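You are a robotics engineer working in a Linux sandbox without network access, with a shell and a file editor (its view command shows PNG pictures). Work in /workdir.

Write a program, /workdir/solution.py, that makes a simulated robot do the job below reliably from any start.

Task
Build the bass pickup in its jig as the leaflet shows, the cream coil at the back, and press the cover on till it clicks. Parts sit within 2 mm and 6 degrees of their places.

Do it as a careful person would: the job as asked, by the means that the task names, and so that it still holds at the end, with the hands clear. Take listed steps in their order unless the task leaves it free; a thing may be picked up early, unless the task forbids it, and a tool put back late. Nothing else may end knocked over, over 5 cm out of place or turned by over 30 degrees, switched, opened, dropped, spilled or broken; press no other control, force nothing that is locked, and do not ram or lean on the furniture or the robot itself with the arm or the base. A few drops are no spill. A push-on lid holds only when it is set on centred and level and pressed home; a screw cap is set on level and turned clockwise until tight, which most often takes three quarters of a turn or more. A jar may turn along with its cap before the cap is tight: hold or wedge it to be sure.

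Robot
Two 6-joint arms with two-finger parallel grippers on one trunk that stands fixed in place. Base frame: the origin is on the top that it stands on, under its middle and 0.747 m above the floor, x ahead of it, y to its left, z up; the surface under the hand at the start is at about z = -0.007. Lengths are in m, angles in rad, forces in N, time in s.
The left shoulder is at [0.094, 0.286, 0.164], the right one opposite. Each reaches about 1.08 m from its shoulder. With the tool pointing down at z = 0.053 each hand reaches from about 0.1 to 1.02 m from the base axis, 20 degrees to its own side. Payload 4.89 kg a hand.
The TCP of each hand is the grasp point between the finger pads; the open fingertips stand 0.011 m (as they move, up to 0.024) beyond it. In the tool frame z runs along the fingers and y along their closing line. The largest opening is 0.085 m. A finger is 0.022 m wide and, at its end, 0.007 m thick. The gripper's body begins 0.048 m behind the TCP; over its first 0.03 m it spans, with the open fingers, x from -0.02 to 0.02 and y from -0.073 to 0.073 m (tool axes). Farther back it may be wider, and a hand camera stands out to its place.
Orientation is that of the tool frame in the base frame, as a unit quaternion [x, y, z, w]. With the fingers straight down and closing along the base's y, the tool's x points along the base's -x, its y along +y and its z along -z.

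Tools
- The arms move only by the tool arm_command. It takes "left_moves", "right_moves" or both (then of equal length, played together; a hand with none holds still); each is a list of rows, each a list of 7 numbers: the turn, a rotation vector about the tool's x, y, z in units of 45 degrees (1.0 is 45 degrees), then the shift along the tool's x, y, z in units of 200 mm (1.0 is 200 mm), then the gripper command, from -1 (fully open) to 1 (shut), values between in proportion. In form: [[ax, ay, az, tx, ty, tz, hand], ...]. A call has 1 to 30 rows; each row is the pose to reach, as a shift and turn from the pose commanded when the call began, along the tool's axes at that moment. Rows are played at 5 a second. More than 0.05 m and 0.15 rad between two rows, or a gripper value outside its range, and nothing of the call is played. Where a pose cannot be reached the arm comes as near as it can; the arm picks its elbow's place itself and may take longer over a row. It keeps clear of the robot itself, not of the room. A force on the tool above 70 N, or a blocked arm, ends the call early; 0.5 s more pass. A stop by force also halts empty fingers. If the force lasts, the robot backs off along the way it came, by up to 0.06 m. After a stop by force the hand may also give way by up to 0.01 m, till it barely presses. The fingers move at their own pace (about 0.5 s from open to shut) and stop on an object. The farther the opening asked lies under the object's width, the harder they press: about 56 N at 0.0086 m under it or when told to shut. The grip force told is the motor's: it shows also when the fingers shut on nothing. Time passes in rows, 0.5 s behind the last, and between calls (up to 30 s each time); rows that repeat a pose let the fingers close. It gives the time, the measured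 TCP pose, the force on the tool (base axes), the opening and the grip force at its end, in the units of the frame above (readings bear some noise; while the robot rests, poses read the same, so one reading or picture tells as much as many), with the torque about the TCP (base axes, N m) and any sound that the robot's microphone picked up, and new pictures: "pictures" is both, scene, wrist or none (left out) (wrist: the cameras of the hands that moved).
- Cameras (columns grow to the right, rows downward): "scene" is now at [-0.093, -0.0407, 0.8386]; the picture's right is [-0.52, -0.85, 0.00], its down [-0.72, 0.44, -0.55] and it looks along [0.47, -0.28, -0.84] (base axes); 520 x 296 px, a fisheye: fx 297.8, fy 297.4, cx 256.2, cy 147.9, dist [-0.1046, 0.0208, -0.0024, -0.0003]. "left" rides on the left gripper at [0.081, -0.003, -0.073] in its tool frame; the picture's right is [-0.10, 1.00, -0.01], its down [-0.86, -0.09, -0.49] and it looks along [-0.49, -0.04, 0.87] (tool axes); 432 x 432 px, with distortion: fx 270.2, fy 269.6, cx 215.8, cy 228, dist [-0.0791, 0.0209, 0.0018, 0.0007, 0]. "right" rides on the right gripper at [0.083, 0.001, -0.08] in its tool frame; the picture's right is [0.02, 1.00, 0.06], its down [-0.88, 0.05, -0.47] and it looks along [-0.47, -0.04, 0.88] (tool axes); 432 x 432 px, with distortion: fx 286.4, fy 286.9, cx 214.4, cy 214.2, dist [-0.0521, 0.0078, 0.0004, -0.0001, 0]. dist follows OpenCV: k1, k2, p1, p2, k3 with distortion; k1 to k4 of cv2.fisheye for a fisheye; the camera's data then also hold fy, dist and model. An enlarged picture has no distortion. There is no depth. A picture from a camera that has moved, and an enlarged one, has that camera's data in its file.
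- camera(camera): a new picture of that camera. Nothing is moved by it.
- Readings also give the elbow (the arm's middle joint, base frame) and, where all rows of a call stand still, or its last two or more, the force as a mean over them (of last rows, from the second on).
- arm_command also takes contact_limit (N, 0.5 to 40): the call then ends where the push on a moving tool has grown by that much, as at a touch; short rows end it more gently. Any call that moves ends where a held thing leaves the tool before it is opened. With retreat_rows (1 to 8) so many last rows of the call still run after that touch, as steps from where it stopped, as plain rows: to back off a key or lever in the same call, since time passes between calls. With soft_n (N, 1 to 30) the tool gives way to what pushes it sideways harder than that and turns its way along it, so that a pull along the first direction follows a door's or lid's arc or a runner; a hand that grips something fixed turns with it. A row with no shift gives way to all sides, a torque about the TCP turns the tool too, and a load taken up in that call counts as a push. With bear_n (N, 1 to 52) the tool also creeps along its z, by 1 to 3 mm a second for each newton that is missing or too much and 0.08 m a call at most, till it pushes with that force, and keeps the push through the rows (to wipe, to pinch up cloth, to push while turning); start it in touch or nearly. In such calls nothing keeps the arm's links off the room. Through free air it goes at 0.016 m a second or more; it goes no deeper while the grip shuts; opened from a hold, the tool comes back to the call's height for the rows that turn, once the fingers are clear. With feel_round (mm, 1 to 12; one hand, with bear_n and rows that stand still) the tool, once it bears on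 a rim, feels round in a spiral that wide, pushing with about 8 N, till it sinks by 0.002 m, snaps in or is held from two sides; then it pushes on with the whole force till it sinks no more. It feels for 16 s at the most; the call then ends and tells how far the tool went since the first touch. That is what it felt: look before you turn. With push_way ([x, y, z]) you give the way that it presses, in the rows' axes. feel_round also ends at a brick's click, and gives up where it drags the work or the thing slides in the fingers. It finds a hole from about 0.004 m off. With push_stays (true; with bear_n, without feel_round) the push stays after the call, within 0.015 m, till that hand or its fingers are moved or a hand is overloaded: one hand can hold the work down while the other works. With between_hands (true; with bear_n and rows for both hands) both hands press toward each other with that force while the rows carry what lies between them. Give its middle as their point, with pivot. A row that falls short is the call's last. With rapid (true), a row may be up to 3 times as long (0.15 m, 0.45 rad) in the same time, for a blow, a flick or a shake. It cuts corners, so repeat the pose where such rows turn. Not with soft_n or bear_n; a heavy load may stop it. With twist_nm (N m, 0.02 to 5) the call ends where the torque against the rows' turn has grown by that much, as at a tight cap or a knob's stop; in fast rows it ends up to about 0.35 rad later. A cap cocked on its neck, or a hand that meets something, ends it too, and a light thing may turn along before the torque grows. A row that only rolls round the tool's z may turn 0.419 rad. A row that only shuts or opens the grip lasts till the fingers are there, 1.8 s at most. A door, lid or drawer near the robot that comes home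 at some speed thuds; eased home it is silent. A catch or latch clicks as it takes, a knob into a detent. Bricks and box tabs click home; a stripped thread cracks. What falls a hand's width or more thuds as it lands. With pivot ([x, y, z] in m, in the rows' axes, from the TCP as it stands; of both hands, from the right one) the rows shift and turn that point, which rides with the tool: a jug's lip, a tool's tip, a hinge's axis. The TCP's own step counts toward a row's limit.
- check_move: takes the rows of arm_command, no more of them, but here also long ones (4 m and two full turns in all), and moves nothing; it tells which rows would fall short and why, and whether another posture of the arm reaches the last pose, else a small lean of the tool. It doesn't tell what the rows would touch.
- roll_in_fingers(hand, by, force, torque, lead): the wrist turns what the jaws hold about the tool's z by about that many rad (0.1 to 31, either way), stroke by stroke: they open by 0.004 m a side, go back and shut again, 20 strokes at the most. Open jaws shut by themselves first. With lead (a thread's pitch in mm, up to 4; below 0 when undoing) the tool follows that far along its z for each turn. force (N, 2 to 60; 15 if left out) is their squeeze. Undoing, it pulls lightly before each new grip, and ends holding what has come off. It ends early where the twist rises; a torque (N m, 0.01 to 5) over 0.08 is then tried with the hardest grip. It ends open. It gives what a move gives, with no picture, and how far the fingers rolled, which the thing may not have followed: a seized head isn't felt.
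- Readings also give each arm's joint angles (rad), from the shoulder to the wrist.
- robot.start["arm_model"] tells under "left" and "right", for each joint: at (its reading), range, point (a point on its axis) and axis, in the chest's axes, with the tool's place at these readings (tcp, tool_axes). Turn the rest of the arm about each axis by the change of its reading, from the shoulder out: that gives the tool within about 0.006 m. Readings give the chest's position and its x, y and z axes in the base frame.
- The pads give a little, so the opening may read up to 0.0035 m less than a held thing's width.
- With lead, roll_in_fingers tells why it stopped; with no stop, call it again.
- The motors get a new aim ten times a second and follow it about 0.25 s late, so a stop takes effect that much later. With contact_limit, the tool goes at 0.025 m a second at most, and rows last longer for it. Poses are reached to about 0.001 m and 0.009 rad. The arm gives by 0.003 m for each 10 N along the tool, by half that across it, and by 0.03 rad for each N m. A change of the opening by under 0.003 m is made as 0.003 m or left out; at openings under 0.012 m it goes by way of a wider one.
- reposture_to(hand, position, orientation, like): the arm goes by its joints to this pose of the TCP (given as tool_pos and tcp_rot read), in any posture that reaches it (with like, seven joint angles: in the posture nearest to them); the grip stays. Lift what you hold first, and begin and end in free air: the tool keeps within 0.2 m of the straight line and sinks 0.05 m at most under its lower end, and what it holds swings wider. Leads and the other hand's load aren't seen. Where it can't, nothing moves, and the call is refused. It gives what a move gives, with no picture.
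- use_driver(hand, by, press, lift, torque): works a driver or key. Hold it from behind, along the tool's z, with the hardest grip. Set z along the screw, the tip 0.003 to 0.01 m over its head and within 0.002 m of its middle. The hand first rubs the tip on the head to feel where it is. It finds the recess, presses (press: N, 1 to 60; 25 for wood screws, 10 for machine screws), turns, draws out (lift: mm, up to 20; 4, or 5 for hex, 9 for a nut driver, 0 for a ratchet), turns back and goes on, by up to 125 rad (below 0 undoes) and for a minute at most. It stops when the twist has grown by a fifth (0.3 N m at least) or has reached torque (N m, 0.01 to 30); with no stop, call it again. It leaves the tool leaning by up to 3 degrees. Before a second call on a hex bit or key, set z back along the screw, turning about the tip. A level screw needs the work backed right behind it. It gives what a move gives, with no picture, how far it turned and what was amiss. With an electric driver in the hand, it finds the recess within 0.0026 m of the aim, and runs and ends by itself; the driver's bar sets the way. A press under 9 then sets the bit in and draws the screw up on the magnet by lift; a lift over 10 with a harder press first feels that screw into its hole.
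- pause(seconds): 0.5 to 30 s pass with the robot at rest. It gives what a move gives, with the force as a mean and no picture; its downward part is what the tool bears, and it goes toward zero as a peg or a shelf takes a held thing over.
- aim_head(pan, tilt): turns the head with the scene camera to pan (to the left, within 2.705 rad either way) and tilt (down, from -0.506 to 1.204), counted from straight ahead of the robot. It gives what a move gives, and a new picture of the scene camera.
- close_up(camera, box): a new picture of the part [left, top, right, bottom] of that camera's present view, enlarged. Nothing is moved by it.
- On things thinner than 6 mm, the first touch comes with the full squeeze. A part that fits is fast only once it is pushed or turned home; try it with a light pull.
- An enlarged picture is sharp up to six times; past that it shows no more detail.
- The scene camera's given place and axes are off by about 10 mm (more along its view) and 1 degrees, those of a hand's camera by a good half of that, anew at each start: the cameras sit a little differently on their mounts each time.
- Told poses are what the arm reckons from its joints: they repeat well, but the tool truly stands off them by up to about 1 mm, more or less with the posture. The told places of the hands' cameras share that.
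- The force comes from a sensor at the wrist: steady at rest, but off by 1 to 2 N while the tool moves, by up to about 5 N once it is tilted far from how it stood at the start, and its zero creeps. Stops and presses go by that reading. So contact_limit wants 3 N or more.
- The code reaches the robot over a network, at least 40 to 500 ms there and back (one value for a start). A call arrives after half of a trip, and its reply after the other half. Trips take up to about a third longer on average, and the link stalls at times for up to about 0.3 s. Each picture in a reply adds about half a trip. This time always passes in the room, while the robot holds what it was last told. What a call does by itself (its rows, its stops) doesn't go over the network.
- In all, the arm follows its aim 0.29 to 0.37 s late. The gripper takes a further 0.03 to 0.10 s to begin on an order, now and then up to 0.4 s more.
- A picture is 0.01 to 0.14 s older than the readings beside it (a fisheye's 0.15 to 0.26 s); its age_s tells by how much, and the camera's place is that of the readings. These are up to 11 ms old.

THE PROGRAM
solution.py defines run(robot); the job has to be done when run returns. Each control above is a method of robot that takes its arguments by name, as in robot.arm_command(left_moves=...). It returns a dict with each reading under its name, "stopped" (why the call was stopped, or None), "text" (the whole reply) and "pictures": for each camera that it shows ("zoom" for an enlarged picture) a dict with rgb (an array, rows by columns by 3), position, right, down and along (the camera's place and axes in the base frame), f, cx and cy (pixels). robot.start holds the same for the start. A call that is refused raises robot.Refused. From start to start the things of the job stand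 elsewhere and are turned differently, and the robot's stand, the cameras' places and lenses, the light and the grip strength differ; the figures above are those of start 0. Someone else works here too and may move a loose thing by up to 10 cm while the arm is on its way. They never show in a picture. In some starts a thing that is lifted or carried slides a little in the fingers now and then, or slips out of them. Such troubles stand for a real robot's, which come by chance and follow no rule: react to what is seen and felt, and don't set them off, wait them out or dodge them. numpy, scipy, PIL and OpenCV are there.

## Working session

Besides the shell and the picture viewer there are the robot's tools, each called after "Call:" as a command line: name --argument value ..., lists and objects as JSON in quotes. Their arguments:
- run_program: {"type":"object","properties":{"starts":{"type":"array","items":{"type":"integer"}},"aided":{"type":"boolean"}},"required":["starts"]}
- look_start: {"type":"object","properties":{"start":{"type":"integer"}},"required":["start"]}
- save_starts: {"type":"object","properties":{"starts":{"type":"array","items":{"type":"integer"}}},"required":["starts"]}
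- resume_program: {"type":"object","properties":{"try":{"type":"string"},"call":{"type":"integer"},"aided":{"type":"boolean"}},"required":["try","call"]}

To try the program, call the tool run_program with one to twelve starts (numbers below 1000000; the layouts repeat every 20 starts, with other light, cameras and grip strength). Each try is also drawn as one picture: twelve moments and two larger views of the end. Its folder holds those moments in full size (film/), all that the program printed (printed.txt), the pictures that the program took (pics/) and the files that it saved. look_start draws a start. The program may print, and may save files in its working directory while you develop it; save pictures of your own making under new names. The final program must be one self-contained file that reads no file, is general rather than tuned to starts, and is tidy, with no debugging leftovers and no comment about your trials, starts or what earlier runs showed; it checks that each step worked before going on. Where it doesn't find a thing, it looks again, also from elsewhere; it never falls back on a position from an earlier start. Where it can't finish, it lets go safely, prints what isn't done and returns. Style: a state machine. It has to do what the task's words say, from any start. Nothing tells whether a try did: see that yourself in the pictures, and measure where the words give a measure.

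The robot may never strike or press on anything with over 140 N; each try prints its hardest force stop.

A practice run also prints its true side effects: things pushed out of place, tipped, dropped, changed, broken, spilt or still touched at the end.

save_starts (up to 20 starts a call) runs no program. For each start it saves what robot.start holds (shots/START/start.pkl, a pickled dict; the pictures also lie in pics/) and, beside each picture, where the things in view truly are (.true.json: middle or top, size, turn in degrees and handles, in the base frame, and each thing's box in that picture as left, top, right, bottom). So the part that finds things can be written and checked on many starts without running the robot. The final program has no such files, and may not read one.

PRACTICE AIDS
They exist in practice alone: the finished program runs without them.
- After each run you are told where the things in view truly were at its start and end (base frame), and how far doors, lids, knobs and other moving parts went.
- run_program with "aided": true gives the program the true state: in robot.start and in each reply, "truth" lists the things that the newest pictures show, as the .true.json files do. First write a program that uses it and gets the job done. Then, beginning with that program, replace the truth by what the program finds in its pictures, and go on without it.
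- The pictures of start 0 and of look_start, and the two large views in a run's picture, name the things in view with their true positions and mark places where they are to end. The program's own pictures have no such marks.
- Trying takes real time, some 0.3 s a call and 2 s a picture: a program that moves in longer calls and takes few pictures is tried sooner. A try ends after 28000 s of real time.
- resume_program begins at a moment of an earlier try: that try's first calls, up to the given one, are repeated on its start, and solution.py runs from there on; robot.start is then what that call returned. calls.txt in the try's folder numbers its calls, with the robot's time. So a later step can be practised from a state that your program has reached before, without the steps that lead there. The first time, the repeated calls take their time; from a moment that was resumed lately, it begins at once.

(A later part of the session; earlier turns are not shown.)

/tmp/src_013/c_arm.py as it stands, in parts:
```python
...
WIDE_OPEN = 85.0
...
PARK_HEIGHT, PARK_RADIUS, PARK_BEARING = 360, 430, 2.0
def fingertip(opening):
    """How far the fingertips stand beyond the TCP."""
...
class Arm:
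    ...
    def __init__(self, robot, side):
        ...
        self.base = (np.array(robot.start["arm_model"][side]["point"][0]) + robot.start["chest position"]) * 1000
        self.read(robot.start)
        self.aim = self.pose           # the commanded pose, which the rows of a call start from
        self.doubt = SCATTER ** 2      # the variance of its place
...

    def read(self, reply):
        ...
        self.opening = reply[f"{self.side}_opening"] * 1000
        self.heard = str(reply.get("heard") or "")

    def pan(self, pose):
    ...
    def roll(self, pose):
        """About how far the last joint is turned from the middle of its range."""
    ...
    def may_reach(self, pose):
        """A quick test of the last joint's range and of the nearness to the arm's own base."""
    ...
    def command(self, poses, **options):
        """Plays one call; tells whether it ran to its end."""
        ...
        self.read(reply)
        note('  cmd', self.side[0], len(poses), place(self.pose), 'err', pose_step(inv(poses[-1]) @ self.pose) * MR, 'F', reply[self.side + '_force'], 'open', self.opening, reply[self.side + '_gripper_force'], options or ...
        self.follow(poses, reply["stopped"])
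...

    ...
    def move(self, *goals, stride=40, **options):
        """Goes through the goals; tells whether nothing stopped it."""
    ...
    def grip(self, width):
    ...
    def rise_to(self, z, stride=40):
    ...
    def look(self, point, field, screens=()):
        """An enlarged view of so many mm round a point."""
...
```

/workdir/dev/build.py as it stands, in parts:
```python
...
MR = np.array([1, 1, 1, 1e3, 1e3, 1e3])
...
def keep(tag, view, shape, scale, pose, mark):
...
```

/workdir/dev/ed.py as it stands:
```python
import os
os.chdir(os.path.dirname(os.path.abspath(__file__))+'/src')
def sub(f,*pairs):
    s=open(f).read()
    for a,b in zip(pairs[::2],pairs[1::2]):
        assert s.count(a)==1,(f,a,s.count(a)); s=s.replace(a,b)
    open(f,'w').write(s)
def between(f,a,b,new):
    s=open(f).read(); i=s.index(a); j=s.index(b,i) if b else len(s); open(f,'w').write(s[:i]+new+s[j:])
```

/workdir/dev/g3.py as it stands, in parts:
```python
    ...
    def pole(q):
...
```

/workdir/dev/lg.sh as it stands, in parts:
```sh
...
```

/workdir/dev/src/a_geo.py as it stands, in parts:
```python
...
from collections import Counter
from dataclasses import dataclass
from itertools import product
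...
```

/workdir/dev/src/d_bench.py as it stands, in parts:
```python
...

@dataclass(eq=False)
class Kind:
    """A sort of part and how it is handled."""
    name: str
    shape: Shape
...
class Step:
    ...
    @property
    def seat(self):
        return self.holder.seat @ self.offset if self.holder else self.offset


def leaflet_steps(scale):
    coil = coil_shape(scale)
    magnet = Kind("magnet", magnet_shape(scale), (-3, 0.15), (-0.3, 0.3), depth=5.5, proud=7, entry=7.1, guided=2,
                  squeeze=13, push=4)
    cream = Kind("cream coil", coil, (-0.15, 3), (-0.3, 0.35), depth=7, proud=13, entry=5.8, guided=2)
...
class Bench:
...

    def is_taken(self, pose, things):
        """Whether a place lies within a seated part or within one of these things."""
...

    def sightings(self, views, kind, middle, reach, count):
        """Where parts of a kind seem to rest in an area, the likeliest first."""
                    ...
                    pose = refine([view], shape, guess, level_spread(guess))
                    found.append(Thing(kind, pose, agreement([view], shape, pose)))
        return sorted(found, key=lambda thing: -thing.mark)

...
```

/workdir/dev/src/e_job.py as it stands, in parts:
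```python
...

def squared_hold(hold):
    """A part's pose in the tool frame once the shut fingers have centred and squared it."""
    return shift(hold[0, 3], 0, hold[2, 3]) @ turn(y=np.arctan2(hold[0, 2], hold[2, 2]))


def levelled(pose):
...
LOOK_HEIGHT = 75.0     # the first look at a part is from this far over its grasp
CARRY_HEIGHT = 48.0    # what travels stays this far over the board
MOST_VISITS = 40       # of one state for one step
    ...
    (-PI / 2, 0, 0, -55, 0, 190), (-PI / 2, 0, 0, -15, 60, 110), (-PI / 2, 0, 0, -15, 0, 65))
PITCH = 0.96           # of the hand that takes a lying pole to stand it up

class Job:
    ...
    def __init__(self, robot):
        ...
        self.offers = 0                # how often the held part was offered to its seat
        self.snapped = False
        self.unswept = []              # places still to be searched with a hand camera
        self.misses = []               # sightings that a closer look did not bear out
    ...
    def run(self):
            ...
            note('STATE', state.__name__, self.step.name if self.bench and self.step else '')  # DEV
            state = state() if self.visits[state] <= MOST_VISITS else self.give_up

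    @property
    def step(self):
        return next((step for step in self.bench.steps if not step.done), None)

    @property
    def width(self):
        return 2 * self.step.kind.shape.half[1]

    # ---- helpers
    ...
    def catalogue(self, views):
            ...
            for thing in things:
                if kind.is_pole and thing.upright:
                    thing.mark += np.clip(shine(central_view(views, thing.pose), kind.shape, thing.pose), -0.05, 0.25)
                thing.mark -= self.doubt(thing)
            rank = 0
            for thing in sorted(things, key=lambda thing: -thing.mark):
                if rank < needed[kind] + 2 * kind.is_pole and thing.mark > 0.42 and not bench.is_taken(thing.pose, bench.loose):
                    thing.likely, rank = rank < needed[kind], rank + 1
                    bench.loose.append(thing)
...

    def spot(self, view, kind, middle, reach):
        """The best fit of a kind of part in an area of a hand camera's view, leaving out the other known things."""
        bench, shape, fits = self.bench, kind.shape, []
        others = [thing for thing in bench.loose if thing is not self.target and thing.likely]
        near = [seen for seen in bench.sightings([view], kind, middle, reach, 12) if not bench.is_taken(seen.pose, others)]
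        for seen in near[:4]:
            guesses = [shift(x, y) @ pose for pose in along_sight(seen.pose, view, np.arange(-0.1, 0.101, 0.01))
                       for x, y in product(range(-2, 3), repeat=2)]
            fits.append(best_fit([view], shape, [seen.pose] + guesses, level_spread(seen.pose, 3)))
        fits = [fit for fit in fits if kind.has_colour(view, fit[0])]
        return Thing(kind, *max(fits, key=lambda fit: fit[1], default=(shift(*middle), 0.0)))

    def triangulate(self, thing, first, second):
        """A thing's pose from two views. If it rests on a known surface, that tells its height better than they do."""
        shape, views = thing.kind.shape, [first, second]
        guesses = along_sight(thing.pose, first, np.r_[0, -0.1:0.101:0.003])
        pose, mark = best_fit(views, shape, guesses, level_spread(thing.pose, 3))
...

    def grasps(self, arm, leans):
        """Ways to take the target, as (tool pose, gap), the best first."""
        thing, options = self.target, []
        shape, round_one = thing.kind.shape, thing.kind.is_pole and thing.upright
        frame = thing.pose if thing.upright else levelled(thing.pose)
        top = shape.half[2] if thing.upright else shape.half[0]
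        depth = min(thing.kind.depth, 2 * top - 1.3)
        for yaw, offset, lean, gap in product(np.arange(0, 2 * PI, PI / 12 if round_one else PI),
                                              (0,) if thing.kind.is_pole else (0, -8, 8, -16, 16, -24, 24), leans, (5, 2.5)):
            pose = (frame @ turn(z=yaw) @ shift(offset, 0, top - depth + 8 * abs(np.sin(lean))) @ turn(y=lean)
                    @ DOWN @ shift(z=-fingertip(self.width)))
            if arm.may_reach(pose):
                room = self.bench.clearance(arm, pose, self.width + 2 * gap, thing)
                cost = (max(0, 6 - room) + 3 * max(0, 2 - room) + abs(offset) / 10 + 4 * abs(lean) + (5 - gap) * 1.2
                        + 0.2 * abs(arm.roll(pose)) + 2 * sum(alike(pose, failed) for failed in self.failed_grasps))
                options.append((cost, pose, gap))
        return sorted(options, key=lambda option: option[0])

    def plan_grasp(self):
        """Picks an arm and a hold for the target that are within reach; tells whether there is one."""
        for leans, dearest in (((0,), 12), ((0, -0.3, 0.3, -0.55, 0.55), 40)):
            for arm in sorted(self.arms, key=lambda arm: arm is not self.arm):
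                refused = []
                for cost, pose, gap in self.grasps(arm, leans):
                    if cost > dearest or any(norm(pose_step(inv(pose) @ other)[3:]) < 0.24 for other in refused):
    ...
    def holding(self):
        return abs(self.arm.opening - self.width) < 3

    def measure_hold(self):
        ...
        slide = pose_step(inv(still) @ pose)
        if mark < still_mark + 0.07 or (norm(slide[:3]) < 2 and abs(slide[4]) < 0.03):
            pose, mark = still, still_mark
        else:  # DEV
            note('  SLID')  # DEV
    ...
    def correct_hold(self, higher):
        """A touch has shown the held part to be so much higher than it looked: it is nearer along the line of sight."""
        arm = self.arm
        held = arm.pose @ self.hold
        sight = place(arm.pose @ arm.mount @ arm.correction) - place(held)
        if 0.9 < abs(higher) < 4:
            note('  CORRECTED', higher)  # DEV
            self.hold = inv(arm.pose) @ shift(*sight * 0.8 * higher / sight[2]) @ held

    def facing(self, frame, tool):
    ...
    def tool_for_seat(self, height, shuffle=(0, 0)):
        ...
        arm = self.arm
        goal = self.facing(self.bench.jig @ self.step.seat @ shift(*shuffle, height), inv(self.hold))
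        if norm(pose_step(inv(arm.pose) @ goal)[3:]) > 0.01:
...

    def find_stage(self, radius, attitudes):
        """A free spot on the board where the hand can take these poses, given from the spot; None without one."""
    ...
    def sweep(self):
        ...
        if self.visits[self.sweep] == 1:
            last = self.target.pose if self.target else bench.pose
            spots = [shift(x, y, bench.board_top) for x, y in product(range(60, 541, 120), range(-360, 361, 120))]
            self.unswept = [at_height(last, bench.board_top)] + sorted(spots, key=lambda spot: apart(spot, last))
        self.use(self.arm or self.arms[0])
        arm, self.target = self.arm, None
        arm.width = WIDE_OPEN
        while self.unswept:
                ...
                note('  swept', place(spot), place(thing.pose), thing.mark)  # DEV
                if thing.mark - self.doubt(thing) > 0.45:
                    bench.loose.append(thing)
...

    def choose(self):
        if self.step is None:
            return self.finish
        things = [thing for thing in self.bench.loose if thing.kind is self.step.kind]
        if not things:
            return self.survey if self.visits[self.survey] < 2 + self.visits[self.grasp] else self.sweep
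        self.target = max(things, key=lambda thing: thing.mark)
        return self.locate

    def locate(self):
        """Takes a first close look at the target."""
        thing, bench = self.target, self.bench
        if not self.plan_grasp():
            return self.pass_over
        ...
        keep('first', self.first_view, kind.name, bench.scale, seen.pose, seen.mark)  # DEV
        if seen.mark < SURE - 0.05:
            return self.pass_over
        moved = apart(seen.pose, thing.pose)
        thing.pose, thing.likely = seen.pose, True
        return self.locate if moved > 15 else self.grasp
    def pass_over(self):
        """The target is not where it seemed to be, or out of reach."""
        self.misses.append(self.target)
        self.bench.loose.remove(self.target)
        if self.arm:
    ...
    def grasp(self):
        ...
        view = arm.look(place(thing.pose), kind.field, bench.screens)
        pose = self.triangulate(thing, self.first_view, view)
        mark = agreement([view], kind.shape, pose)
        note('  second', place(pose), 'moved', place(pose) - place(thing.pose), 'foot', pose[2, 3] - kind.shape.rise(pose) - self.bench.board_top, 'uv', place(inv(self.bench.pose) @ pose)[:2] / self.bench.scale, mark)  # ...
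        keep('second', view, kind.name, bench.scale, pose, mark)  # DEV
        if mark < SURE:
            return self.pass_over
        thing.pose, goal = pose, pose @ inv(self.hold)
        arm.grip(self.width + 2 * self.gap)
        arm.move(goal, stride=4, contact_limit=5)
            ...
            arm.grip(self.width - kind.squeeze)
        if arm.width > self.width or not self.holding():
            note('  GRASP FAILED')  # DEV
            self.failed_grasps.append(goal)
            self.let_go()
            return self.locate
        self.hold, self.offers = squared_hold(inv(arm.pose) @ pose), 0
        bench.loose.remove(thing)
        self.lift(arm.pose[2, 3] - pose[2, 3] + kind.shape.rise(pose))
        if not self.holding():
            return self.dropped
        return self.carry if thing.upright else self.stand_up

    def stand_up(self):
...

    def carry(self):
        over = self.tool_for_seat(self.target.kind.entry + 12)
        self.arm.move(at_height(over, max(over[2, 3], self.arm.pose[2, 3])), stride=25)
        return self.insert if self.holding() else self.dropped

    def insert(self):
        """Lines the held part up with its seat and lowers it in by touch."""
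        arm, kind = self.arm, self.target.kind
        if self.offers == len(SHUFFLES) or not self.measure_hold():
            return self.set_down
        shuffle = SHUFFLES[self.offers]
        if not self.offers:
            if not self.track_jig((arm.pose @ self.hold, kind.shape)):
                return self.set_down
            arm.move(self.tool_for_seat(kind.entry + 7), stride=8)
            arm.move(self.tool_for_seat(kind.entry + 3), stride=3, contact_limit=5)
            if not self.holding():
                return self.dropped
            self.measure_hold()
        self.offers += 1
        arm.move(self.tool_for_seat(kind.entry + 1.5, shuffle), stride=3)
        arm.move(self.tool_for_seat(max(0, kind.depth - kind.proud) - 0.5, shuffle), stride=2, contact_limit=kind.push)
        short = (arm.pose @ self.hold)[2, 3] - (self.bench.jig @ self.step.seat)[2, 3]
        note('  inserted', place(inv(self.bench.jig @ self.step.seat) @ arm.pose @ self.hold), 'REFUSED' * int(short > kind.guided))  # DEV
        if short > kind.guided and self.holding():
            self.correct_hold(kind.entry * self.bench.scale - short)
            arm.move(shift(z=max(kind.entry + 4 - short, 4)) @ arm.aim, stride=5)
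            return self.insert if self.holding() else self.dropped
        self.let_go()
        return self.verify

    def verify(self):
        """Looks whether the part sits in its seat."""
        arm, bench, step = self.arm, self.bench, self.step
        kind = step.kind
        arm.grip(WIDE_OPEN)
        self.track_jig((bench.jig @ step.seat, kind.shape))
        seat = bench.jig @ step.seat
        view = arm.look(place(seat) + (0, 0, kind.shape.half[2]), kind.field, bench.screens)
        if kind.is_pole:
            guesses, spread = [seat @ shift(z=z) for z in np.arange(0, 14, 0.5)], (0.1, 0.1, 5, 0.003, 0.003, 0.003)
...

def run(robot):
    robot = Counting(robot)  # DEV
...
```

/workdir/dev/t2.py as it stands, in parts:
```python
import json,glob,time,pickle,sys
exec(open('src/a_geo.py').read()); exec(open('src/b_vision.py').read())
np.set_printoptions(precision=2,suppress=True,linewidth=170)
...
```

```bash
cd /workdir && sh dev/lg.sh 013_start4 120 134; sh dev/lg.sh 013_start5 532 538; sh dev/lg.sh 013_start6 45 56 cmd; sh dev/lg.sh 013_start5 328 332 cmd;  sh dev/lg.sh 013_start9 360 364 cmd; cd dev; python ov.py 013_start4 4 380 125,126,131,132,133
```

```text
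120 plan right cost 0.12 gap 5 yaw 97.15 lean -0.0 refused 0
122 cmd r 6 [248.8 277.9 112.7] err [-0.55 0.13 0.18 -5.28 -0.2 3.07] F [-0.1, 0.4, -0.3] open 66.7 0.0 t 152.3
123 first [ 5.45 -1.66 -0.08] True 0.87
123 STATE grasp black coil
124 plan right cost 0.12 gap 5 yaw 97.24 lean 0.0 refused 0
125 cmd r 6 [260. 230.9 63.2] err [ 0.17 0.05 0.1 2.81 -0.23 -5.27] F [0.1, -0.5, 0.4] open 45.6 0.1 t 154.7
126 tri -0.11 0.6 0.58
126 tilt [-0.08 -0.01 0.21 3.07 -0.46 -0.42] 0.58 
126 second [258.74 231.02 10.26] moved [-1.29 -0.04 0.12] foot -0.12 uv [-177.38 60.62] 0.77
127 cmd r 3 [259.8 230.9 63.2] err [ 0.06 0.23 0.05 -0.01 -0.41 -2.45] F [-0.2, -0.4, 0.1] open 31.6 0.2 t 156.6
128 cmd r 7 [258.9 230.8 38. ] err [ 0.13 -0.13 -0.08 -2.75 3.71 -2.84] F [0.3, -0.5, 0.5] open 31.6 0.1 {cl: 5} t 158.6
129 cmd r 3 [258.9 230.9 38.2] err [-0.01 -0.1 -0.25 0.6 -4.59 -2.85] F [0.0, -0.6, 0.6] open 21.6 64.6 t 160.1
130 cmd r 4 [259. 230.4 87. ] err [ 0.5 -0.13 -0.69 0.6 -4.59 -2.85] F [-0.1, 0.1, -0.6] open 21.6 64.9 t 161.6
130 STATE carry black coil
131 cmd r 8 [208.3 43.6 86.6] err [-0.56 -0.03 0.4 0.42 -1.76 -2.85] F [0.2, -0.7, 0.0] open 21.6 64.1 t 163.9
131 STATE insert black coil
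132 hold still [ 0.69 -0.13 0.02 -0.21 0.09 8.52] 0.4 free [ 0.25 0.23 1.05 -1.62 -0.51 21.21] 0.57
132 STATE set_down black coil
133 cmd r 1 [208. 42.7 102.2] err [ 0.67 0.4 -0.57 0.42 -1.76 -2.85] F [0.0, -0.9, -0.5] open 21.6 64.1 t 165.2
134 stage [341.68 120.93 3.63] 37.13 0
532 cmd r 9 [306.4 -65.1 53.3] err [ 0.24 -0.23 -0.37 -7.07 -6.95 -1.17] F [0.3, 0.0, -0.1] open 60.4 0.2 {cl: 5} t 740.6
533 cmd r 3 [306.3 -65.2 53.5] err [ 0.26 -0.05 -0.47 -5.74 -5.46 -1.17] F [0.2, -0.6, 2.6] open 50.4 54.2 t 742.9
534 cmd r 3 [306.2 -65.5 86.8] err [ 0.55 0.08 0.47 -5.9 -2.64 -1.17] F [0.2, -0.1, -3.9] open 50.4 54.1 t 744.5
534 STATE carry cover
535 cmd r 1 [304.1 -53.6 87. ] err [-0.36 0.37 -0.2 -5.9 -2.64 -1.17] F [0.8, 0.1, -3.4] open 50.4 53.9 t 745.5
535 STATE insert cover
536 hold still [ 0.09 0.33 0.01 -0.47 -1.71 -2.45] 0.5 free [11.61 0.28 0.34 -0.71 -0.42 -1.91] 0.74
536 SLID
537 jig [-0.23 0.47 0. -0. -0.01 0.18] 0.36
537 STATE set_down cover
538 cmd r 2 [304.6 -53.9 102.6] err [ 0.07 -0.17 0.22 -5.74 -5.46 -1.17] F [0.3, -0.1, -3.8] open 50.4 54.0 t 747.5
45 STATE carry magnet
46 STATE insert magnet
47 hold still [ 0.43 0.05 0. -0.03 -0.17 -1.25] 0.74 free [ 0.73 0.07 -0.44 -0.25 -6.69 -0.69] 0.76
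48 jig [-0.14 0.1 -0. 0.01 0. -0.62] 0.66
51 hold still [-0.56 -0.01 -0.01 -0.06 -0.34 -1.79] 0.72 free [ -2.09 0.07 1.01 0.07 -95.8 -4.4 ] 0.82
51 SLID
53 inserted [-1.13 0.61 11.58] REFUSED
54 STATE insert magnet
55 hold still [ 0.38 -0.16 0. 0.03 0.62 -0.43] 0.39 free [ 2. -0.24 0.85 0.09 36.92 2.18] 0.75
55 SLID
331 STATE pass_over pole 4 of the black coil
331 STATE choose pole 4 of the black coil
331 STATE locate pole 4 of the black coil
332 plan left cost 0.0 gap 5 yaw -60.0 lean 0.0 refused 0
363 STATE pass_over pole 4 of the black coil
363 STATE choose pole 4 of the black coil
363 STATE locate pole 4 of the black coil
```

View /workdir/pics/m.png

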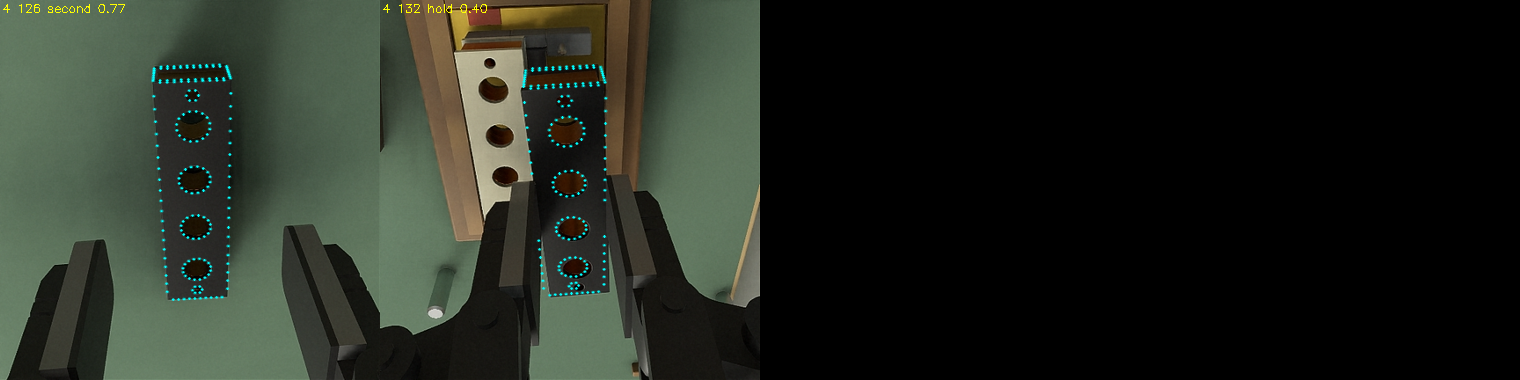

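```bash
cd /workdir && grep -h CAL runs/01[234]_start4/dev.log | sed -E 's/ +/ /g'; grep -E "hold|STATE carry|VERIFY" runs/013_start4/dev.log | sed -E 's/ +/ /g' | awk 'NR<5 || (NR>11 && NR<34)' | cut -c1-140; grep -E "hold" runs/013_start4/dev.log | tail -2; grep -E " jig " runs/013_start4/dev.log | head -12| sed -E 's/ +/ /g'; grep -h "base plate" runs/013_start4/*.txt | head -3
```

```text
34 CAL left [220.12 45.39 17.15] -1.46 scale 100.83 [ 0.42 1.45 -5.59 0.57 2.97 -17.02] miss 0.3
33 CAL right [220.14 45.26 17.7 ] -1.45 scale 101.21 [ -0.89 -2.39 2.85 3.7 10.19 -11.86] miss 0.39
234 CAL left [220.23 45.17 17.59] -1.47 scale 101.21 [ 1.28 1.3 -6.14 -2.17 -1.93 -2.72] miss 0.27
43 CAL right [220.18 45.08 17.63] -1.47 scale 101.22 [ 0.58 -1.77 2.56 6.55 -1.51 12.23] miss 0.33
195 CAL left [220.08 45.4 17.33] -1.47 scale 101.22 [ 1.15 1.62 -6.62 -0.44 -0.96 -1.57] miss 0.32
44 STATE carry magnet
46 hold still [ 0.23 0.05 0.01 -0.11 -1. 2.06] 0.61 free [-0.3 0.04 0.83 -0.58 7.22 3.12] 0.65
50 hold still [ 0.04 -0.01 0.01 -0.11 -1.44 8.82] 0.67 free [ -0.43 0.01 1.27 -0.48 -13.1 10.42] 0.74
54 hold still [ 0.03 0.12 0.01 -0.11 -0.93 4.95] 0.74 free [-0.53 0.1 0.8 -0.55 8.38 5.75] 0.79
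86 hold still [-0. -0.02 0.01 -0.04 -1.05 0.96] 0.76 free [-0.43 -0.03 0.6 -0.12 5.54 1.16] 0.79
94 VERIFY magnet [ 0.06 0.12 -0.37 -0.63 48.46 7. ] 0.87 True
105 STATE carry cream coil
107 hold still [ 0.31 0.33 0.04 -0.19 -4.72 13.91] 0.79 free [-0.17 0.31 0.63 -0.62 0.19 14.51] 0.83
111 hold still [ 0.29 0.21 0.04 -0.19 -3.14 2.43] 0.79 free [-0.24 0.2 0.68 -0.52 3.63 2.51] 0.82
119 VERIFY cream coil [ 0.65 0.39 0.63 -0.54 0.24 4.51] 0.88 True
130 STATE carry black coil
132 hold still [ 0.69 -0.13 0.02 -0.21 0.09 8.52] 0.4 free [ 0.25 0.23 1.05 -1.62 -0.51 21.21] 0.57
151 STATE carry black coil
153 hold still [-0.23 0.56 -0.02 -0.22 1.09 11.38] 0.78 free [-0.07 0.56 -0.23 -1. -1.11 11.43] 0.78
157 hold still [ 0.3 -0.04 0.02 0. -0.78 5.09] 0.74 free [ 0.13 -0.05 0.25 -0.07 1.73 5.32] 0.75
164 VERIFY black coil [ 0.51 -0.59 0.59 1.08 -1.39 1.8 ] 0.82 True
175 STATE carry pole 1 of the cream coil
177 hold still [ 0.34 0.89 0.01 -0.21 0.35 -0. ] 0.68 free [ 0.2 0.81 0.13 -4. 1.98 0.04] 0.69
181 hold still [-0.17 -0.07 -0. 0.11 0.09 -0. ] 0.63 free [ 0. -0.03 -0.21 1.91 1.98 -0. ] 0.64
188 VERIFY pole 1 of the cream coil [-0.01 0.17 -0.27 -1.65 -0.53 -0. ] 0.76 True
245 STATE carry pole 2 of the cream coil
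247 hold still [ 0.11 -0.03 0.01 -1.24 1.34 0. ] 0.68 free [-0.04 -0.03 0.2 -2.74 5.99 0.05] 0.69
251 hold still [ 0. -0.18 0.01 0.35 1.19 -0. ] 0.64 free [-0.48 -0.14 0.55 0.21 2.97 0. ] 0.65
258 VERIFY pole 2 of the cream coil [ 0.02 0.15 -0.04 -1.44 0.6 0. ] 0.81 True
269 STATE carry pole 3 of the cream coil
271 hold still [-0.07 0.24 -0. 1.25 -0.27 0. ] 0.68 free [ 0.19 0.33 -0.31 6.53 0.34 -0.07] 0.74
415   hold still [-0.02  0.05  0.01 -0.05 -2.75  3.31] 0.76 free [-0.03  0.05  0.01 -0.42 -4.69  3.85] 0.77
419   hold still [-0.22  0.17 -0.05  0.45  0.83  1.03] 0.72 free [ 0.04  0.16 -0.42  0.76 -2.33  0.23] 0.78
47 jig [ 0.14 -0.66 -0. -0.01 -0. 1.25] 0.78
93 jig [ 0.03 -0.42 0. -0. 0.03 1.19] 0.79
108 jig [ 0.47 -0.31 -0. 0.01 0. 0.92] 0.79
118 jig [ 0.54 -0.56 -0. 0.02 0. 2.55] 0.71
154 jig [-0.01 -0.31 -0. -0.05 0.02 2.14] 0.6
163 jig [-0.32 -0.02 0. -0.04 0.02 2.19] 0.64
178 jig [ 0.39 0.41 0. -0.04 0.03 0.78] 0.61
187 jig [ 0.66 0.52 0. -0.02 0.02 1.16] 0.61
248 jig [ 0.18 0.21 -0.11 -0.02 0. -25.21] 0.59
257 jig [ 0.08 0.15 -0.1 -0.04 -0.02 -25.11] 0.53
272 jig [ -0.13 0.07 -0.11 -0.03 -0. -27.07] 0.57
281 jig [ -0.15 0.08 -0.11 0.02 0.01 -27.63] 0.58
```

```bash
cd /workdir/dev && python - <<'EOF'
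from ed import *
# ---- arm: remember clicks
sub('c_arm.py','''        self.read(robot.start)
        self.aim = self.pose           #''','''        self.clicked = False           # whether a click has been heard
        self.read(robot.start)
        self.aim = self.pose           #''',
'''        self.heard = str(reply.get("heard") or "")
''','''        self.clicked |= any(sound in str(reply.get("heard")) for sound in ("snap", "click"))
''',"self.heard, 't'","reply.get('heard') or '', 't'")

# ---- bench
sub('d_bench.py','''

@dataclass(eq=False)
class Thing:''','''
    def mark(self, view, pose):
        """How much it looks as if one rested there."""
        mark = agreement([view], self.shape, pose)
        if self.is_pole and not is_lying_pole(self.shape, pose):
            mark += np.clip(shine(view, self.shape, pose), -0.03, 0.25)
        return mark


@dataclass(eq=False)
class Thing:''',
"found.append(Thing(kind, pose, agreement([view], shape, pose)))","found.append(Thing(kind, pose, kind.mark(view, pose)))")
between('d_bench.py','    def is_taken(','    def sightings','''    def is_taken(self, seen, things, view):
        """Whether a sighting lies within a seated part or one of these things, or is but the gleam of such a pole."""
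        top = place(seen.pose) + (0, 0, seen.kind.shape.rise(seen.pose))
        sight = top - place(view.camera)
        for owner in things + [Thing(step.kind, self.jig @ step.seat, 1) for step in self.steps if step.done]:
            points = [place(seen.pose)]
            if owner.kind.is_pole and seen.kind.is_pole and seen.upright:
                points.append(top + sight * (owner.pose[2, 3] + owner.kind.shape.rise(owner.pose) - top[2]) / sight[2])
            if block_distance(apply(inv(owner.pose), points), owner.kind.shape.blocks).min() < 2.5:
                return True
        return False

''')

# ---- job
sub('e_job.py',"CARRY_HEIGHT = 48.0    # what travels stays this far over the board","CARRY_HEIGHT = 46.0    # what travels stays this far over the board, or over the top that it came from",
'''    """A part's pose in the tool frame once the shut fingers have centred and squared it."""
''','''    """A part's pose in the tool frame once the shut fingers have centred and squared it."""
    if by_the_ends(hold):
        return shift(y=-hold[1, 3]) @ hold
''','''def squared_hold(''','''def by_the_ends(hold):
    return abs(hold[1, 2]) > 0.7


def squared_hold(''',
'''        self.snapped = False
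        self.unswept''','''        self.reviewed = False
        self.unswept''',
'''            state = state() if self.visits[state] <= MOST_VISITS else self.give_up
''','''            try:
                state = state() if self.visits[state] <= MOST_VISITS else self.give_up
            except self.robot.Refused:
                note('  REFUSAL', __import__('traceback').format_exc())  # DEV
                state = self.recover
''',
'''    def width(self):
        return 2 * self.step.kind.shape.half[1]
''','''    def seat(self):
        return self.bench.jig @ self.step.seat

    @property
    def width(self):
        """That of the target between the fingers."""
        return 2 * self.target.kind.shape.half[1 + by_the_ends(self.hold)]
''',
'''                if kind.is_pole and thing.upright:
                    thing.mark += np.clip(shine(central_view(views, thing.pose), kind.shape, thing.pose), -0.05, 0.25)
''','',
'''                if rank < needed[kind] + 2 * kind.is_pole and thing.mark > 0.42 and not bench.is_taken(thing.pose, bench.loose):
''','''                if (rank < needed[kind] + 2 * kind.is_pole and thing.mark > (0.33 if rank < needed[kind] else 0.45)
                        and not bench.is_taken(thing, bench.loose, views[0])):
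''')
between('e_job.py','    def spot(','    def triangulate','''    def spot(self, view, kind, middle, reach):
        """The best fit of a kind of part in an area of a hand camera's view, leaving out the other known things."""
        bench, best = self.bench, Thing(kind, shift(*middle), 0.0)
        others = [thing for thing in bench.loose if thing is not self.target and thing.likely]
        near = [seen for seen in bench.sightings([view], kind, middle, reach, 12) if not bench.is_taken(seen, others, view)]
        for seen in near[:4]:
            lying = is_lying_pole(kind.shape, seen.pose)
            poses = along_sight(seen.pose, view, [0] if lying else np.arange(-0.1, 0.101, 0.01))
            guesses = [shift(x, y) @ pose for pose in poses for x, y in product(range(-2, 3), repeat=2)]
            pose, _ = best_fit([view], kind.shape, [seen.pose] + guesses, level_spread(seen.pose, 0.01 if lying else 3))
            fit = Thing(kind, pose, kind.mark(view, pose))
            if fit.mark > best.mark and kind.has_colour(view, pose) and not bench.is_taken(fit, others, view):
                best = fit
        return best

''')
between('e_job.py','    def grasps(','    def plan_grasp','''    def grasps(self, arm, leans):
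        """Ways to take the target, as (cost, tool pose, gap), the best first."""
        thing, options = self.target, []
        half = thing.kind.shape.half
        frame, top = (thing.pose, half[2]) if thing.upright else (levelled(thing.pose), half[0])
        depth = min(thing.kind.depth, 2 * top - 1.3)
        if not thing.kind.is_pole:
            ways = product((0, PI), range(-24, 25, 8), [2 * half[1]])
        elif thing.upright:
            ways = product(np.arange(0, 2 * PI, PI / 12), [0], [2 * half[1]])
        else:
            ways = [*product((0, PI), (0, -7, 7), [2 * half[1]]), *product((-PI / 2, PI / 2), (0, -7, 7), [2 * half[2]])]
        for (yaw, offset, width), lean, gap in product(ways, leans, (5, 2.5)):
            pose = (frame @ turn(z=yaw) @ shift(offset, 0, top - depth + 8 * abs(np.sin(lean))) @ turn(y=lean)
                    @ DOWN @ shift(z=-fingertip(width)))
            if arm.may_reach(pose):
                room = self.bench.clearance(arm, pose, width + 2 * gap, thing)
                cost = (max(0, 6 - room) + 3 * max(0, 2 - room) + abs(offset) / 10 + 4 * abs(lean) + 1.2 * (5 - gap)
                        + 0.3 * (width - 2 * half[1]) + 0.2 * abs(arm.roll(pose))
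                        + 2 * sum(alike(pose, failed) for failed in self.failed_grasps))
                options.append((cost, pose, gap))
        return sorted(options, key=lambda option: option[0])

''')
sub('e_job.py','''        return abs(self.arm.opening - self.width) < 3
''','''        return self.hold is not None and self.arm.width < self.width and abs(self.arm.opening - self.width) < 3
''',
'''        if mark < still_mark + 0.07 or (norm(slide[:3]) < 2 and abs(slide[4]) < 0.03):
            pose, mark = still, still_mark
''','''        if mark < still_mark + (0.15 if norm(slide[:3]) < 1.8 and abs(slide[4]) < 0.03 else 0.07):
            pose = still @ shift((inv(still) @ held)[0, 3] / 2)    # one view tells lengthwise no better than the grasp
''',
'''is nearer along the line of sight."""
        arm = self.arm''','''is nearer along the line of sight."""
        arm = self.arm''',
'''        if 0.9 < abs(higher) < 4:
            note('  CORRECTED', higher)  # DEV
            self.hold = inv(arm.pose) @ shift(*sight * 0.8 * higher / sight[2]) @ held
''','''        note('  CORRECTED', higher)  # DEV
        self.hold = inv(arm.pose) @ shift(*sight * 0.8 * higher / sight[2]) @ held
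''',
"goal = self.facing(self.bench.jig @ self.step.seat @ shift(*shuffle, height), inv(self.hold))","goal = self.facing(self.seat @ shift(*shuffle, height), inv(self.hold))",
'''        arm, self.target = self.arm, None
''','''        arm = self.arm
''',"if thing.mark - self.doubt(thing) > 0.45:","if thing.mark - self.doubt(thing) / 2 > SURE - 0.08:")
between('e_job.py','    def choose(','    def locate','''    def choose(self):
        """Picks the part for the next step; one that lies in the way on the jig comes first."""
        if self.step is None:
            return self.finish
        things = [thing for thing in self.bench.loose if thing.kind is self.step.kind]
        if things:
            self.target = max(things, key=lambda thing: thing.mark + (thing.likely and apart(thing.pose, self.bench.jig) < 55))
            return self.locate
        if self.visits[self.survey] < 2 + self.visits[self.grasp]:
            return self.survey
        return self.sweep if self.visits[self.verify] else self.verify

''')
sub('e_job.py','''        if seen.mark < SURE - 0.05:
            return self.pass_over
''','''        if seen.mark < SURE - 0.05:
            self.failed_grasps.append(thing.pose @ inv(self.hold))
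            return self.pass_over
''',
'''        pose = self.triangulate(thing, self.first_view, view)
        mark = agreement([view], kind.shape, pose)
''','''        thing.pose = pose = self.triangulate(thing, self.first_view, view)
        goal, mark = pose @ inv(self.hold), kind.mark(view, pose)
''',
'''        if mark < SURE:
            return self.pass_over
        thing.pose, goal = pose, pose @ inv(self.hold)
''','''        if mark < SURE or bench.is_taken(thing, [], view):
            self.failed_grasps.append(goal)
            return self.pass_over
''',
"if arm.width > self.width or not self.holding():","if not self.holding():",
'''        self.hold, self.offers = squared_hold(inv(arm.pose) @ pose), 0
''','''        self.hold, self.offers, arm.clicked = squared_hold(inv(arm.pose) @ pose), 0, False
''',
'''        self.lift(arm.pose[2, 3] - pose[2, 3] + kind.shape.rise(pose))
''','''        self.lift(arm.pose[2, 3] - max(pose[2, 3] - kind.shape.rise(pose), bench.board_top))
''',
'''        return self.carry if thing.upright else self.stand_up
''','''        return self.carry if thing.upright else self.set_down if by_the_ends(self.hold) else self.stand_up
''',
'''        self.let_go()
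        return self.locate

    def carry''','''        self.let_go()
        return self.verify if self.offers == len(SHUFFLES) else self.locate

    def carry''')
between('e_job.py','    def carry(','def run(robot)','''    def carry(self):
        """Brings the held part to over its seat, and measures both there."""
        arm, kind = self.arm, self.target.kind
        over = self.tool_for_seat(kind.entry + 14)
        arm.move(at_height(over, max(over[2, 3], arm.pose[2, 3])), stride=25)
        if self.holding() and self.measure_hold() and self.track_jig((arm.pose @ self.hold, kind.shape)):
            arm.move(self.tool_for_seat(kind.entry + 7), stride=8)
            arm.move(self.tool_for_seat(kind.entry + 3), stride=3, contact_limit=5)
            return self.insert if self.holding() else self.dropped
        return self.set_down if self.holding() else self.dropped

    def insert(self):
        """Lowers the held part into its seat by touch. Where it stops short, it is offered a little aside next."""
        arm, kind = self.arm, self.target.kind
        shuffle = SHUFFLES[self.offers]
        self.offers += 1
        if arm.move(self.tool_for_seat(kind.entry + 1.5, shuffle), stride=3, contact_limit=6):
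            arm.move(self.tool_for_seat(max(0, kind.depth - kind.proud) - 0.5, shuffle), stride=2, contact_limit=kind.push)
        short = (arm.pose @ self.hold)[2, 3] - self.seat[2, 3]
        note('  inserted', place(inv(self.seat) @ arm.pose @ self.hold), 'REFUSED' * int(short > kind.guided))  # DEV
        if short < kind.guided or (kind.snaps and arm.clicked) or not self.holding():
            self.let_go()
            return self.verify
        late = kind.entry * self.bench.scale - short
        if -6 < late < -0.9 or 2 < late < 4:
            self.correct_hold(late)
        arm.move(shift(z=max(late, 0) + 4) @ arm.aim, stride=5)
        if not self.holding():
            return self.dropped
        if self.offers == len(SHUFFLES):
            return self.set_down
        return self.carry if late < -0.9 or self.offers % 4 == 0 else self.insert

    def verify(self):
        """Looks whether a part sits in the seat."""
        self.use(self.arm or self.arms[0])
        arm, kind = self.arm, self.step.kind
        station = self.facing(self.seat, shift(z=kind.shape.half[2] + 48) @ DOWN)
        arm.move(at_height(station, max(station[2, 3], self.bench.board_top + 75)))
        arm.grip(WIDE_OPEN)
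        self.track_jig((self.seat, kind.shape))
        seat = self.seat
        view = arm.look(place(seat) + (0, 0, kind.shape.half[2]), kind.field, self.bench.screens)
        if kind.is_pole:
            guesses, spread = [seat @ shift(z=z) for z in np.arange(0, 14, 0.5)], (0.1, 0.1, 5, 0.003, 0.003, 0.003)
        else:
            guesses = [seat @ shift(z=z) @ turn(y=angle) for z, angle in product(range(7), np.r_[0, -0.09:0.1:0.03])]
            spread = (0.5, 0.5, 3, 0.01, 0.03, 0.02)
        pose, mark = best_fit([view], kind.shape, guesses, spread, prior=seat)
        miss = pose_step(inv(seat) @ pose)
        note('  VERIFY', self.step.name, miss * MR, mark, kind.has_colour(view, pose))  # DEV
        keep('verify', view, kind.name, self.bench.scale, pose, mark)  # DEV
        shown = mark > SURE and kind.has_colour(view, pose)
        in_line = shown and norm(miss[:2]) < 1.5 and norm(miss[3:]) < 0.06 and miss[2] < kind.guided + 2
        self.target = Thing(kind, pose if shown else seat, 1.0, likely=in_line)
        if in_line and abs(miss[2]) < 1 and norm(miss[3:]) < 0.03 and not kind.snaps:
            return self.accept
        return self.press if in_line or kind.is_pole or (kind.snaps and arm.clicked) else self.take_back

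    def press(self):
        """Feels with the shut fingers how high the part stands and pushes it home, the cover till it clicks."""
        arm, kind = self.arm, self.step.kind
        along = PRESS_PLACES[(self.visits[self.press] - 1) % len(PRESS_PLACES)] * kind.snaps
        tool = self.facing(self.seat @ shift(along, 0, kind.shape.half[2]), DOWN @ shift(z=-fingertip(0)))
        arm.grip(0)
        arm.move(shift(z=16) @ tool, stride=15, contact_limit=6)
        height = self.feel(tool)
        for force in (25, 40, 52) if kind.snaps else (12, 25):
            if not (kind.snaps or (self.target.likely and height > 1)):
                break
            arm.command([arm.aim] * 12, bear_n=force)
            arm.aim = shift(z=-0.4 * force) @ arm.pose    # the arm has given way by about so much
            arm.move(shift(z=6) @ arm.pose, stride=4)
            height = self.feel(tool)
            if kind.snaps and arm.clicked:
                break
        note('  PRESSED', height, arm.clicked)  # DEV
        arm.rise_to(max(arm.pose[2, 3], tool[2, 3]) + 20, stride=10)
        self.lift(25)
        if kind.snaps and arm.clicked:
            return self.accept
        if height < -2.2:
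            return self.survey
        if height > 1.2 and (not kind.snaps or self.visits[self.press] % len(PRESS_PLACES) == 0):
            return self.take_back
        if kind.snaps:
            return self.press if self.visits[self.press] < 2 * len(PRESS_PLACES) else self.give_up
        return self.accept

    def accept(self):
        step = self.step
        miss = pose_step(inv(self.seat) @ self.target.pose)
        step.offset = step.offset @ shift(*np.clip(miss[:2] / 2, -0.3, 0.3)) @ turn(z=np.clip(miss[5], -0.01, 0.01))
        step.done = True
        self.bench.refresh()
        self.visits.clear()
        return self.review if self.step and self.step.kind.snaps and not self.reviewed else self.choose

    def review(self):
        """Looks whether all poles still sit in their holes, before the cover goes on."""
        arm, bench = self.arm, self.bench
        self.reviewed = True
        arm.move(self.facing(bench.jig, shift(z=90) @ DOWN @ shift(-25)))
        arm.grip(WIDE_OPEN)
        view = arm.look(place(bench.jig) + (0, 0, 24), 100)
        for step in bench.steps:
            if step.kind.is_pole:
                step.done = step.kind.has_colour(view, bench.jig @ step.seat)
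                note('  review', step.done, view.tone(step.kind.shape, bench.jig @ step.seat) - view.brightness, 'MISSING' * (not step.done))  # DEV
        bench.refresh()
        return self.choose

    def take_back(self):
        """The part is not in its seat: it counts as lying about again."""
        self.bench.loose.append(self.target)
        return self.locate

    def dropped(self):
        """The part has left the fingers. Over its seat, it may have fallen home."""
        self.target.pose = self.arm.pose @ self.hold
        self.let_go()
        return self.verify if apart(self.target.pose, self.seat) < 20 else self.survey

    def recover(self):
        """A call was refused: frees the hand and takes stock anew."""
        if self.bench is None:
            return self.find_bench
        return self.set_down if self.arm and self.holding() else self.survey

    def finish(self):
        self.withdraw()
        print("The pickup is built and its cover has clicked home.")

    def give_up(self):
        with suppress(self.robot.Refused):
            if self.arm and self.holding():
                self.set_down()
                self.let_go()
            self.withdraw()
        steps = [step.name for step in self.bench.steps if not step.done] if self.bench else ["all, the jig was not found"]
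        print("Not done:", ", ".join(steps))


''')
sub('e_job.py','''    def find_stage(''','''    def feel(self, tool):
        """Lowers the hand till it touches; gives its height over this pose."""
        self.arm.move(shift(z=-3.5) @ tool, stride=2, contact_limit=4)
        note('  felt', self.arm.pose[2, 3] - tool[2, 3])  # DEV
        return self.arm.pose[2, 3] - tool[2, 3]

    def withdraw(self):
        if self.arm:
            self.arm.rise_to(PARK_HEIGHT - 100)
            self.arm.grip(WIDE_OPEN)

    def find_stage(''')
sub('a_geo.py','from dataclasses','from contextlib import suppress\nfrom dataclasses')
EOF
python build.py; python pb6.py; python t4.py | tail -6; sh lg.sh 013_start7 345 364 | cut -c1-150
```

```text
1577 lines
0 38 ok 34.0 d [ 0.41  2.38 70.24] mark [0.5  0.65 0.68 0.74] false [0.27 0.42 0.68]
1 135 ok 135.0 d [0.12 0.52 1.21] mark [0.54 0.72 0.9  1.03] false [0.37 0.66 1.02]
0.24908185005187988
007_start21 6s [0.9, 0.78, 0.72, 0.68] 0.84 0.82 0.82 0.81 0.80 0.75 0.74 0.69
014_start4 6s [0.87, 0.7, 0.75, 0.69] 0.85 0.81 0.80 0.77L 0.73 0.72L 0.66 0.65L
014_start22 6s [0.92, 0.7, 0.75, 0.67] 0.83 0.82 0.80 0.80 0.73 0.72L 0.66L 0.66L
014_start26 6s [0.93, 0.69, 0.74, 0.75] 0.80 0.80 0.76 0.75 0.71L 0.69L 0.65L 0.53L 0.47
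014_start28 6s [0.93, 0.72, 0.73, 0.84] 0.85 0.82 0.80 0.79 0.78 0.69L 0.63L 0.40
013_start1 5s [0.9, 0.74, 0.74, 0.67] 0.87 0.81 0.77 0.77 0.76 0.76L 0.74 0.72
345 hold still [ 0.27 0.05 -0.04 0.19 0.39 -1.67] 0.69 free [ 0.47 0.06 -0.36 -0.03 -1.98 -2.03] 0.74
346 cmd l 1 [322.2 10. 75.1] err [ 0.19 0.4 -0.27 1.68 2.24 -1.28] F [-0.2, -0.3, 0.2] open 50.3 44.4 t 480.1
347 cmd l 12 [321.8 9.8 54.9] err [-0.05 0.12 -2.07 1.68 2.24 -1.28] F [-0.4, -0.4, 0.7] open 50.3 44.7 {cl: 5} STOP t 483.5
347 inserted [0.08 0.14 1.57] 
348 cmd l 3 [321.8 9.8 54.8] err [-0.04 0.08 0.1 1.68 2.24 -1.28] F [-0.1, -0.3, 0.2] open 57.1 0.1 t 485.1
349 cmd l 3 [321.5 10. 74.4] err [ 0.11 -0.23 0.5 1.68 2.24 -1.28] F [0.2, 0.2, 0.0] open 57.1 0.1 t 486.6
350 cmd l 1 [321.5 10.1 78.7] err [ 0.19 -0.2 0.37 1.68 2.24 -1.28] F [-0.3, -0.2, 0.4] open 57.1 0.1 t 487.6
350 STATE verify cover
351 cmd l 3 [321.5 10.1 78.7] err [ 0.16 -0.17 0.31 1.68 2.24 -1.28] F [-0.2, -0.3, 0.2] open 85.3 0.0 t 489.2
352 jig [-0.4 -0.46 -0.17 0. 0.01 -4.41] 0.72
353 VERIFY cover [ 0.29 0.33 0.95 0.45 0.54 -1.45] 0.78 True
353 STATE press cover
354 cmd l 3 [321.5 10.1 78.7] err [ 0.16 -0.17 0.31 1.68 2.24 -1.28] F [0.0, -0.2, 0.6] open 0.0 53.8 t 492.0
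355 cmd l 1 [321.4 8.9 82.9] err [-0.57 0.09 0.41 1.48 1.34 2.94] F [-0.3, -0.5, 0.4] open 0.0 54.0 t 493.0
356 cmd l 8 [321.4 9.4 67.6] err [-0.07 0.05 -3.29 1.48 1.34 2.94] F [-0.1, -0.1, 1.0] open 0.0 64.6 {cl: 4} STOP t 495.5
356 felt 0.29
357 cmd l 12 [321.8 9.2 67.1] err [-0.21 0.45 0.5 0. 0. 2.94] F [-5.0, 1.9, 23.8] open 0.0 65.0 {'bear_n': 25} t 498.8
358 cmd l 5 [321.7 9.5 73.6] err [ 0.29 -0.13 -0.5 1.48 1.34 -0. ] F [-0.3, -0.3, 0.4] open 0.0 54.1 t 500.6
359 cmd l 5 [320.7 9.5 67.7] err [-0.04 -0.66 -3.39 1.48 1.34 2.94] F [-0.3, -0.1, 1.2] open 0.0 65.3 {cl: 4} STOP t 502.4
359 felt 0.39
360 cmd l 12 [320.5 8.9 65.8] err [-0.59 -0.85 1.86 1.48 1.34 1.76] F [-8.2, 7.6, 40.0] open 0.0 65.1 {'bear_n': 40} snap t 505.7
361 cmd l 6 [320.4 10. 72.5] err [ 1.09 -0.21 -0.7 -1.48 -1.34 -4.31] F [-0.3, -0.2, 0.3] open 0.0 54.0 t 507.7
362 cmd l 4 [321.5 9.9 66.6] err [ 0.44 0.1 -2.29 -0. 0. -1.37] F [-0.4, -0.1, 1.3] open 0.0 64.5 {cl: 4} STOP t 509.5
362 felt -0.71
362 PRESSED -0.71 True
363 cmd l 1 [321.5 9.9 78.9] err [ 0.5 0.29 0.17 -0.37 -0.34 -2.1 ] F [-0.1, -0.3, 0.3] open 0.0 54.1 t 510.6
363 STATE accept cover
363 STATE choose 
363 STATE finish 
364 cmd l 4 [321. 10.2 205.9] err [ 0.68 -0.28 0.17 -1.85 -1.68 -2.1 ] F [-0.4, -0.8, 0.1] open 84.7 0.0 t 512.2
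```

```bash
cd /workdir/dev && python - <<'EOF'
from ed import *
sub('e_job.py','''PITCH = 0.96 ''','''PRESS_PLACES = (0, -25, 25)    # along the cover, in turn
PITCH = 0.96 ''',
'''            last = self.target.pose if self.target else bench.pose
''','''            last = bench.pose if self.last_seen is None else self.last_seen
''','''        self.unswept = []  ''','''        self.last_seen = None          # where a part went missing
        self.unswept = []  ''',
'''        self.target.pose = self.arm.pose @ self.hold
        self.let_go()
        return self.verify if apart(self.target.pose, self.seat) < 20''','''        self.last_seen = self.arm.pose @ self.hold
        self.let_go()
        return self.verify if apart(self.last_seen, self.seat) < 20''',
'''        self.misses.append(self.target)
''','''        self.last_seen = self.target.pose
        self.misses.append(self.target)
''')
EOF
python build.py; python pb6.py; python -m pyflakes ../solution.py 2>&1 | head
```

```text
1580 lines
0 38 ok 34.0 d [ 0.41  2.38 70.24] mark [0.5  0.65 0.68 0.74] false [0.27 0.42 0.68]
1 135 ok 135.0 d [0.12 0.52 1.21] mark [0.54 0.72 0.9  1.03] false [0.37 0.66 1.02]
0.25470471382141113
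python3.13: No module named pyflakes
```

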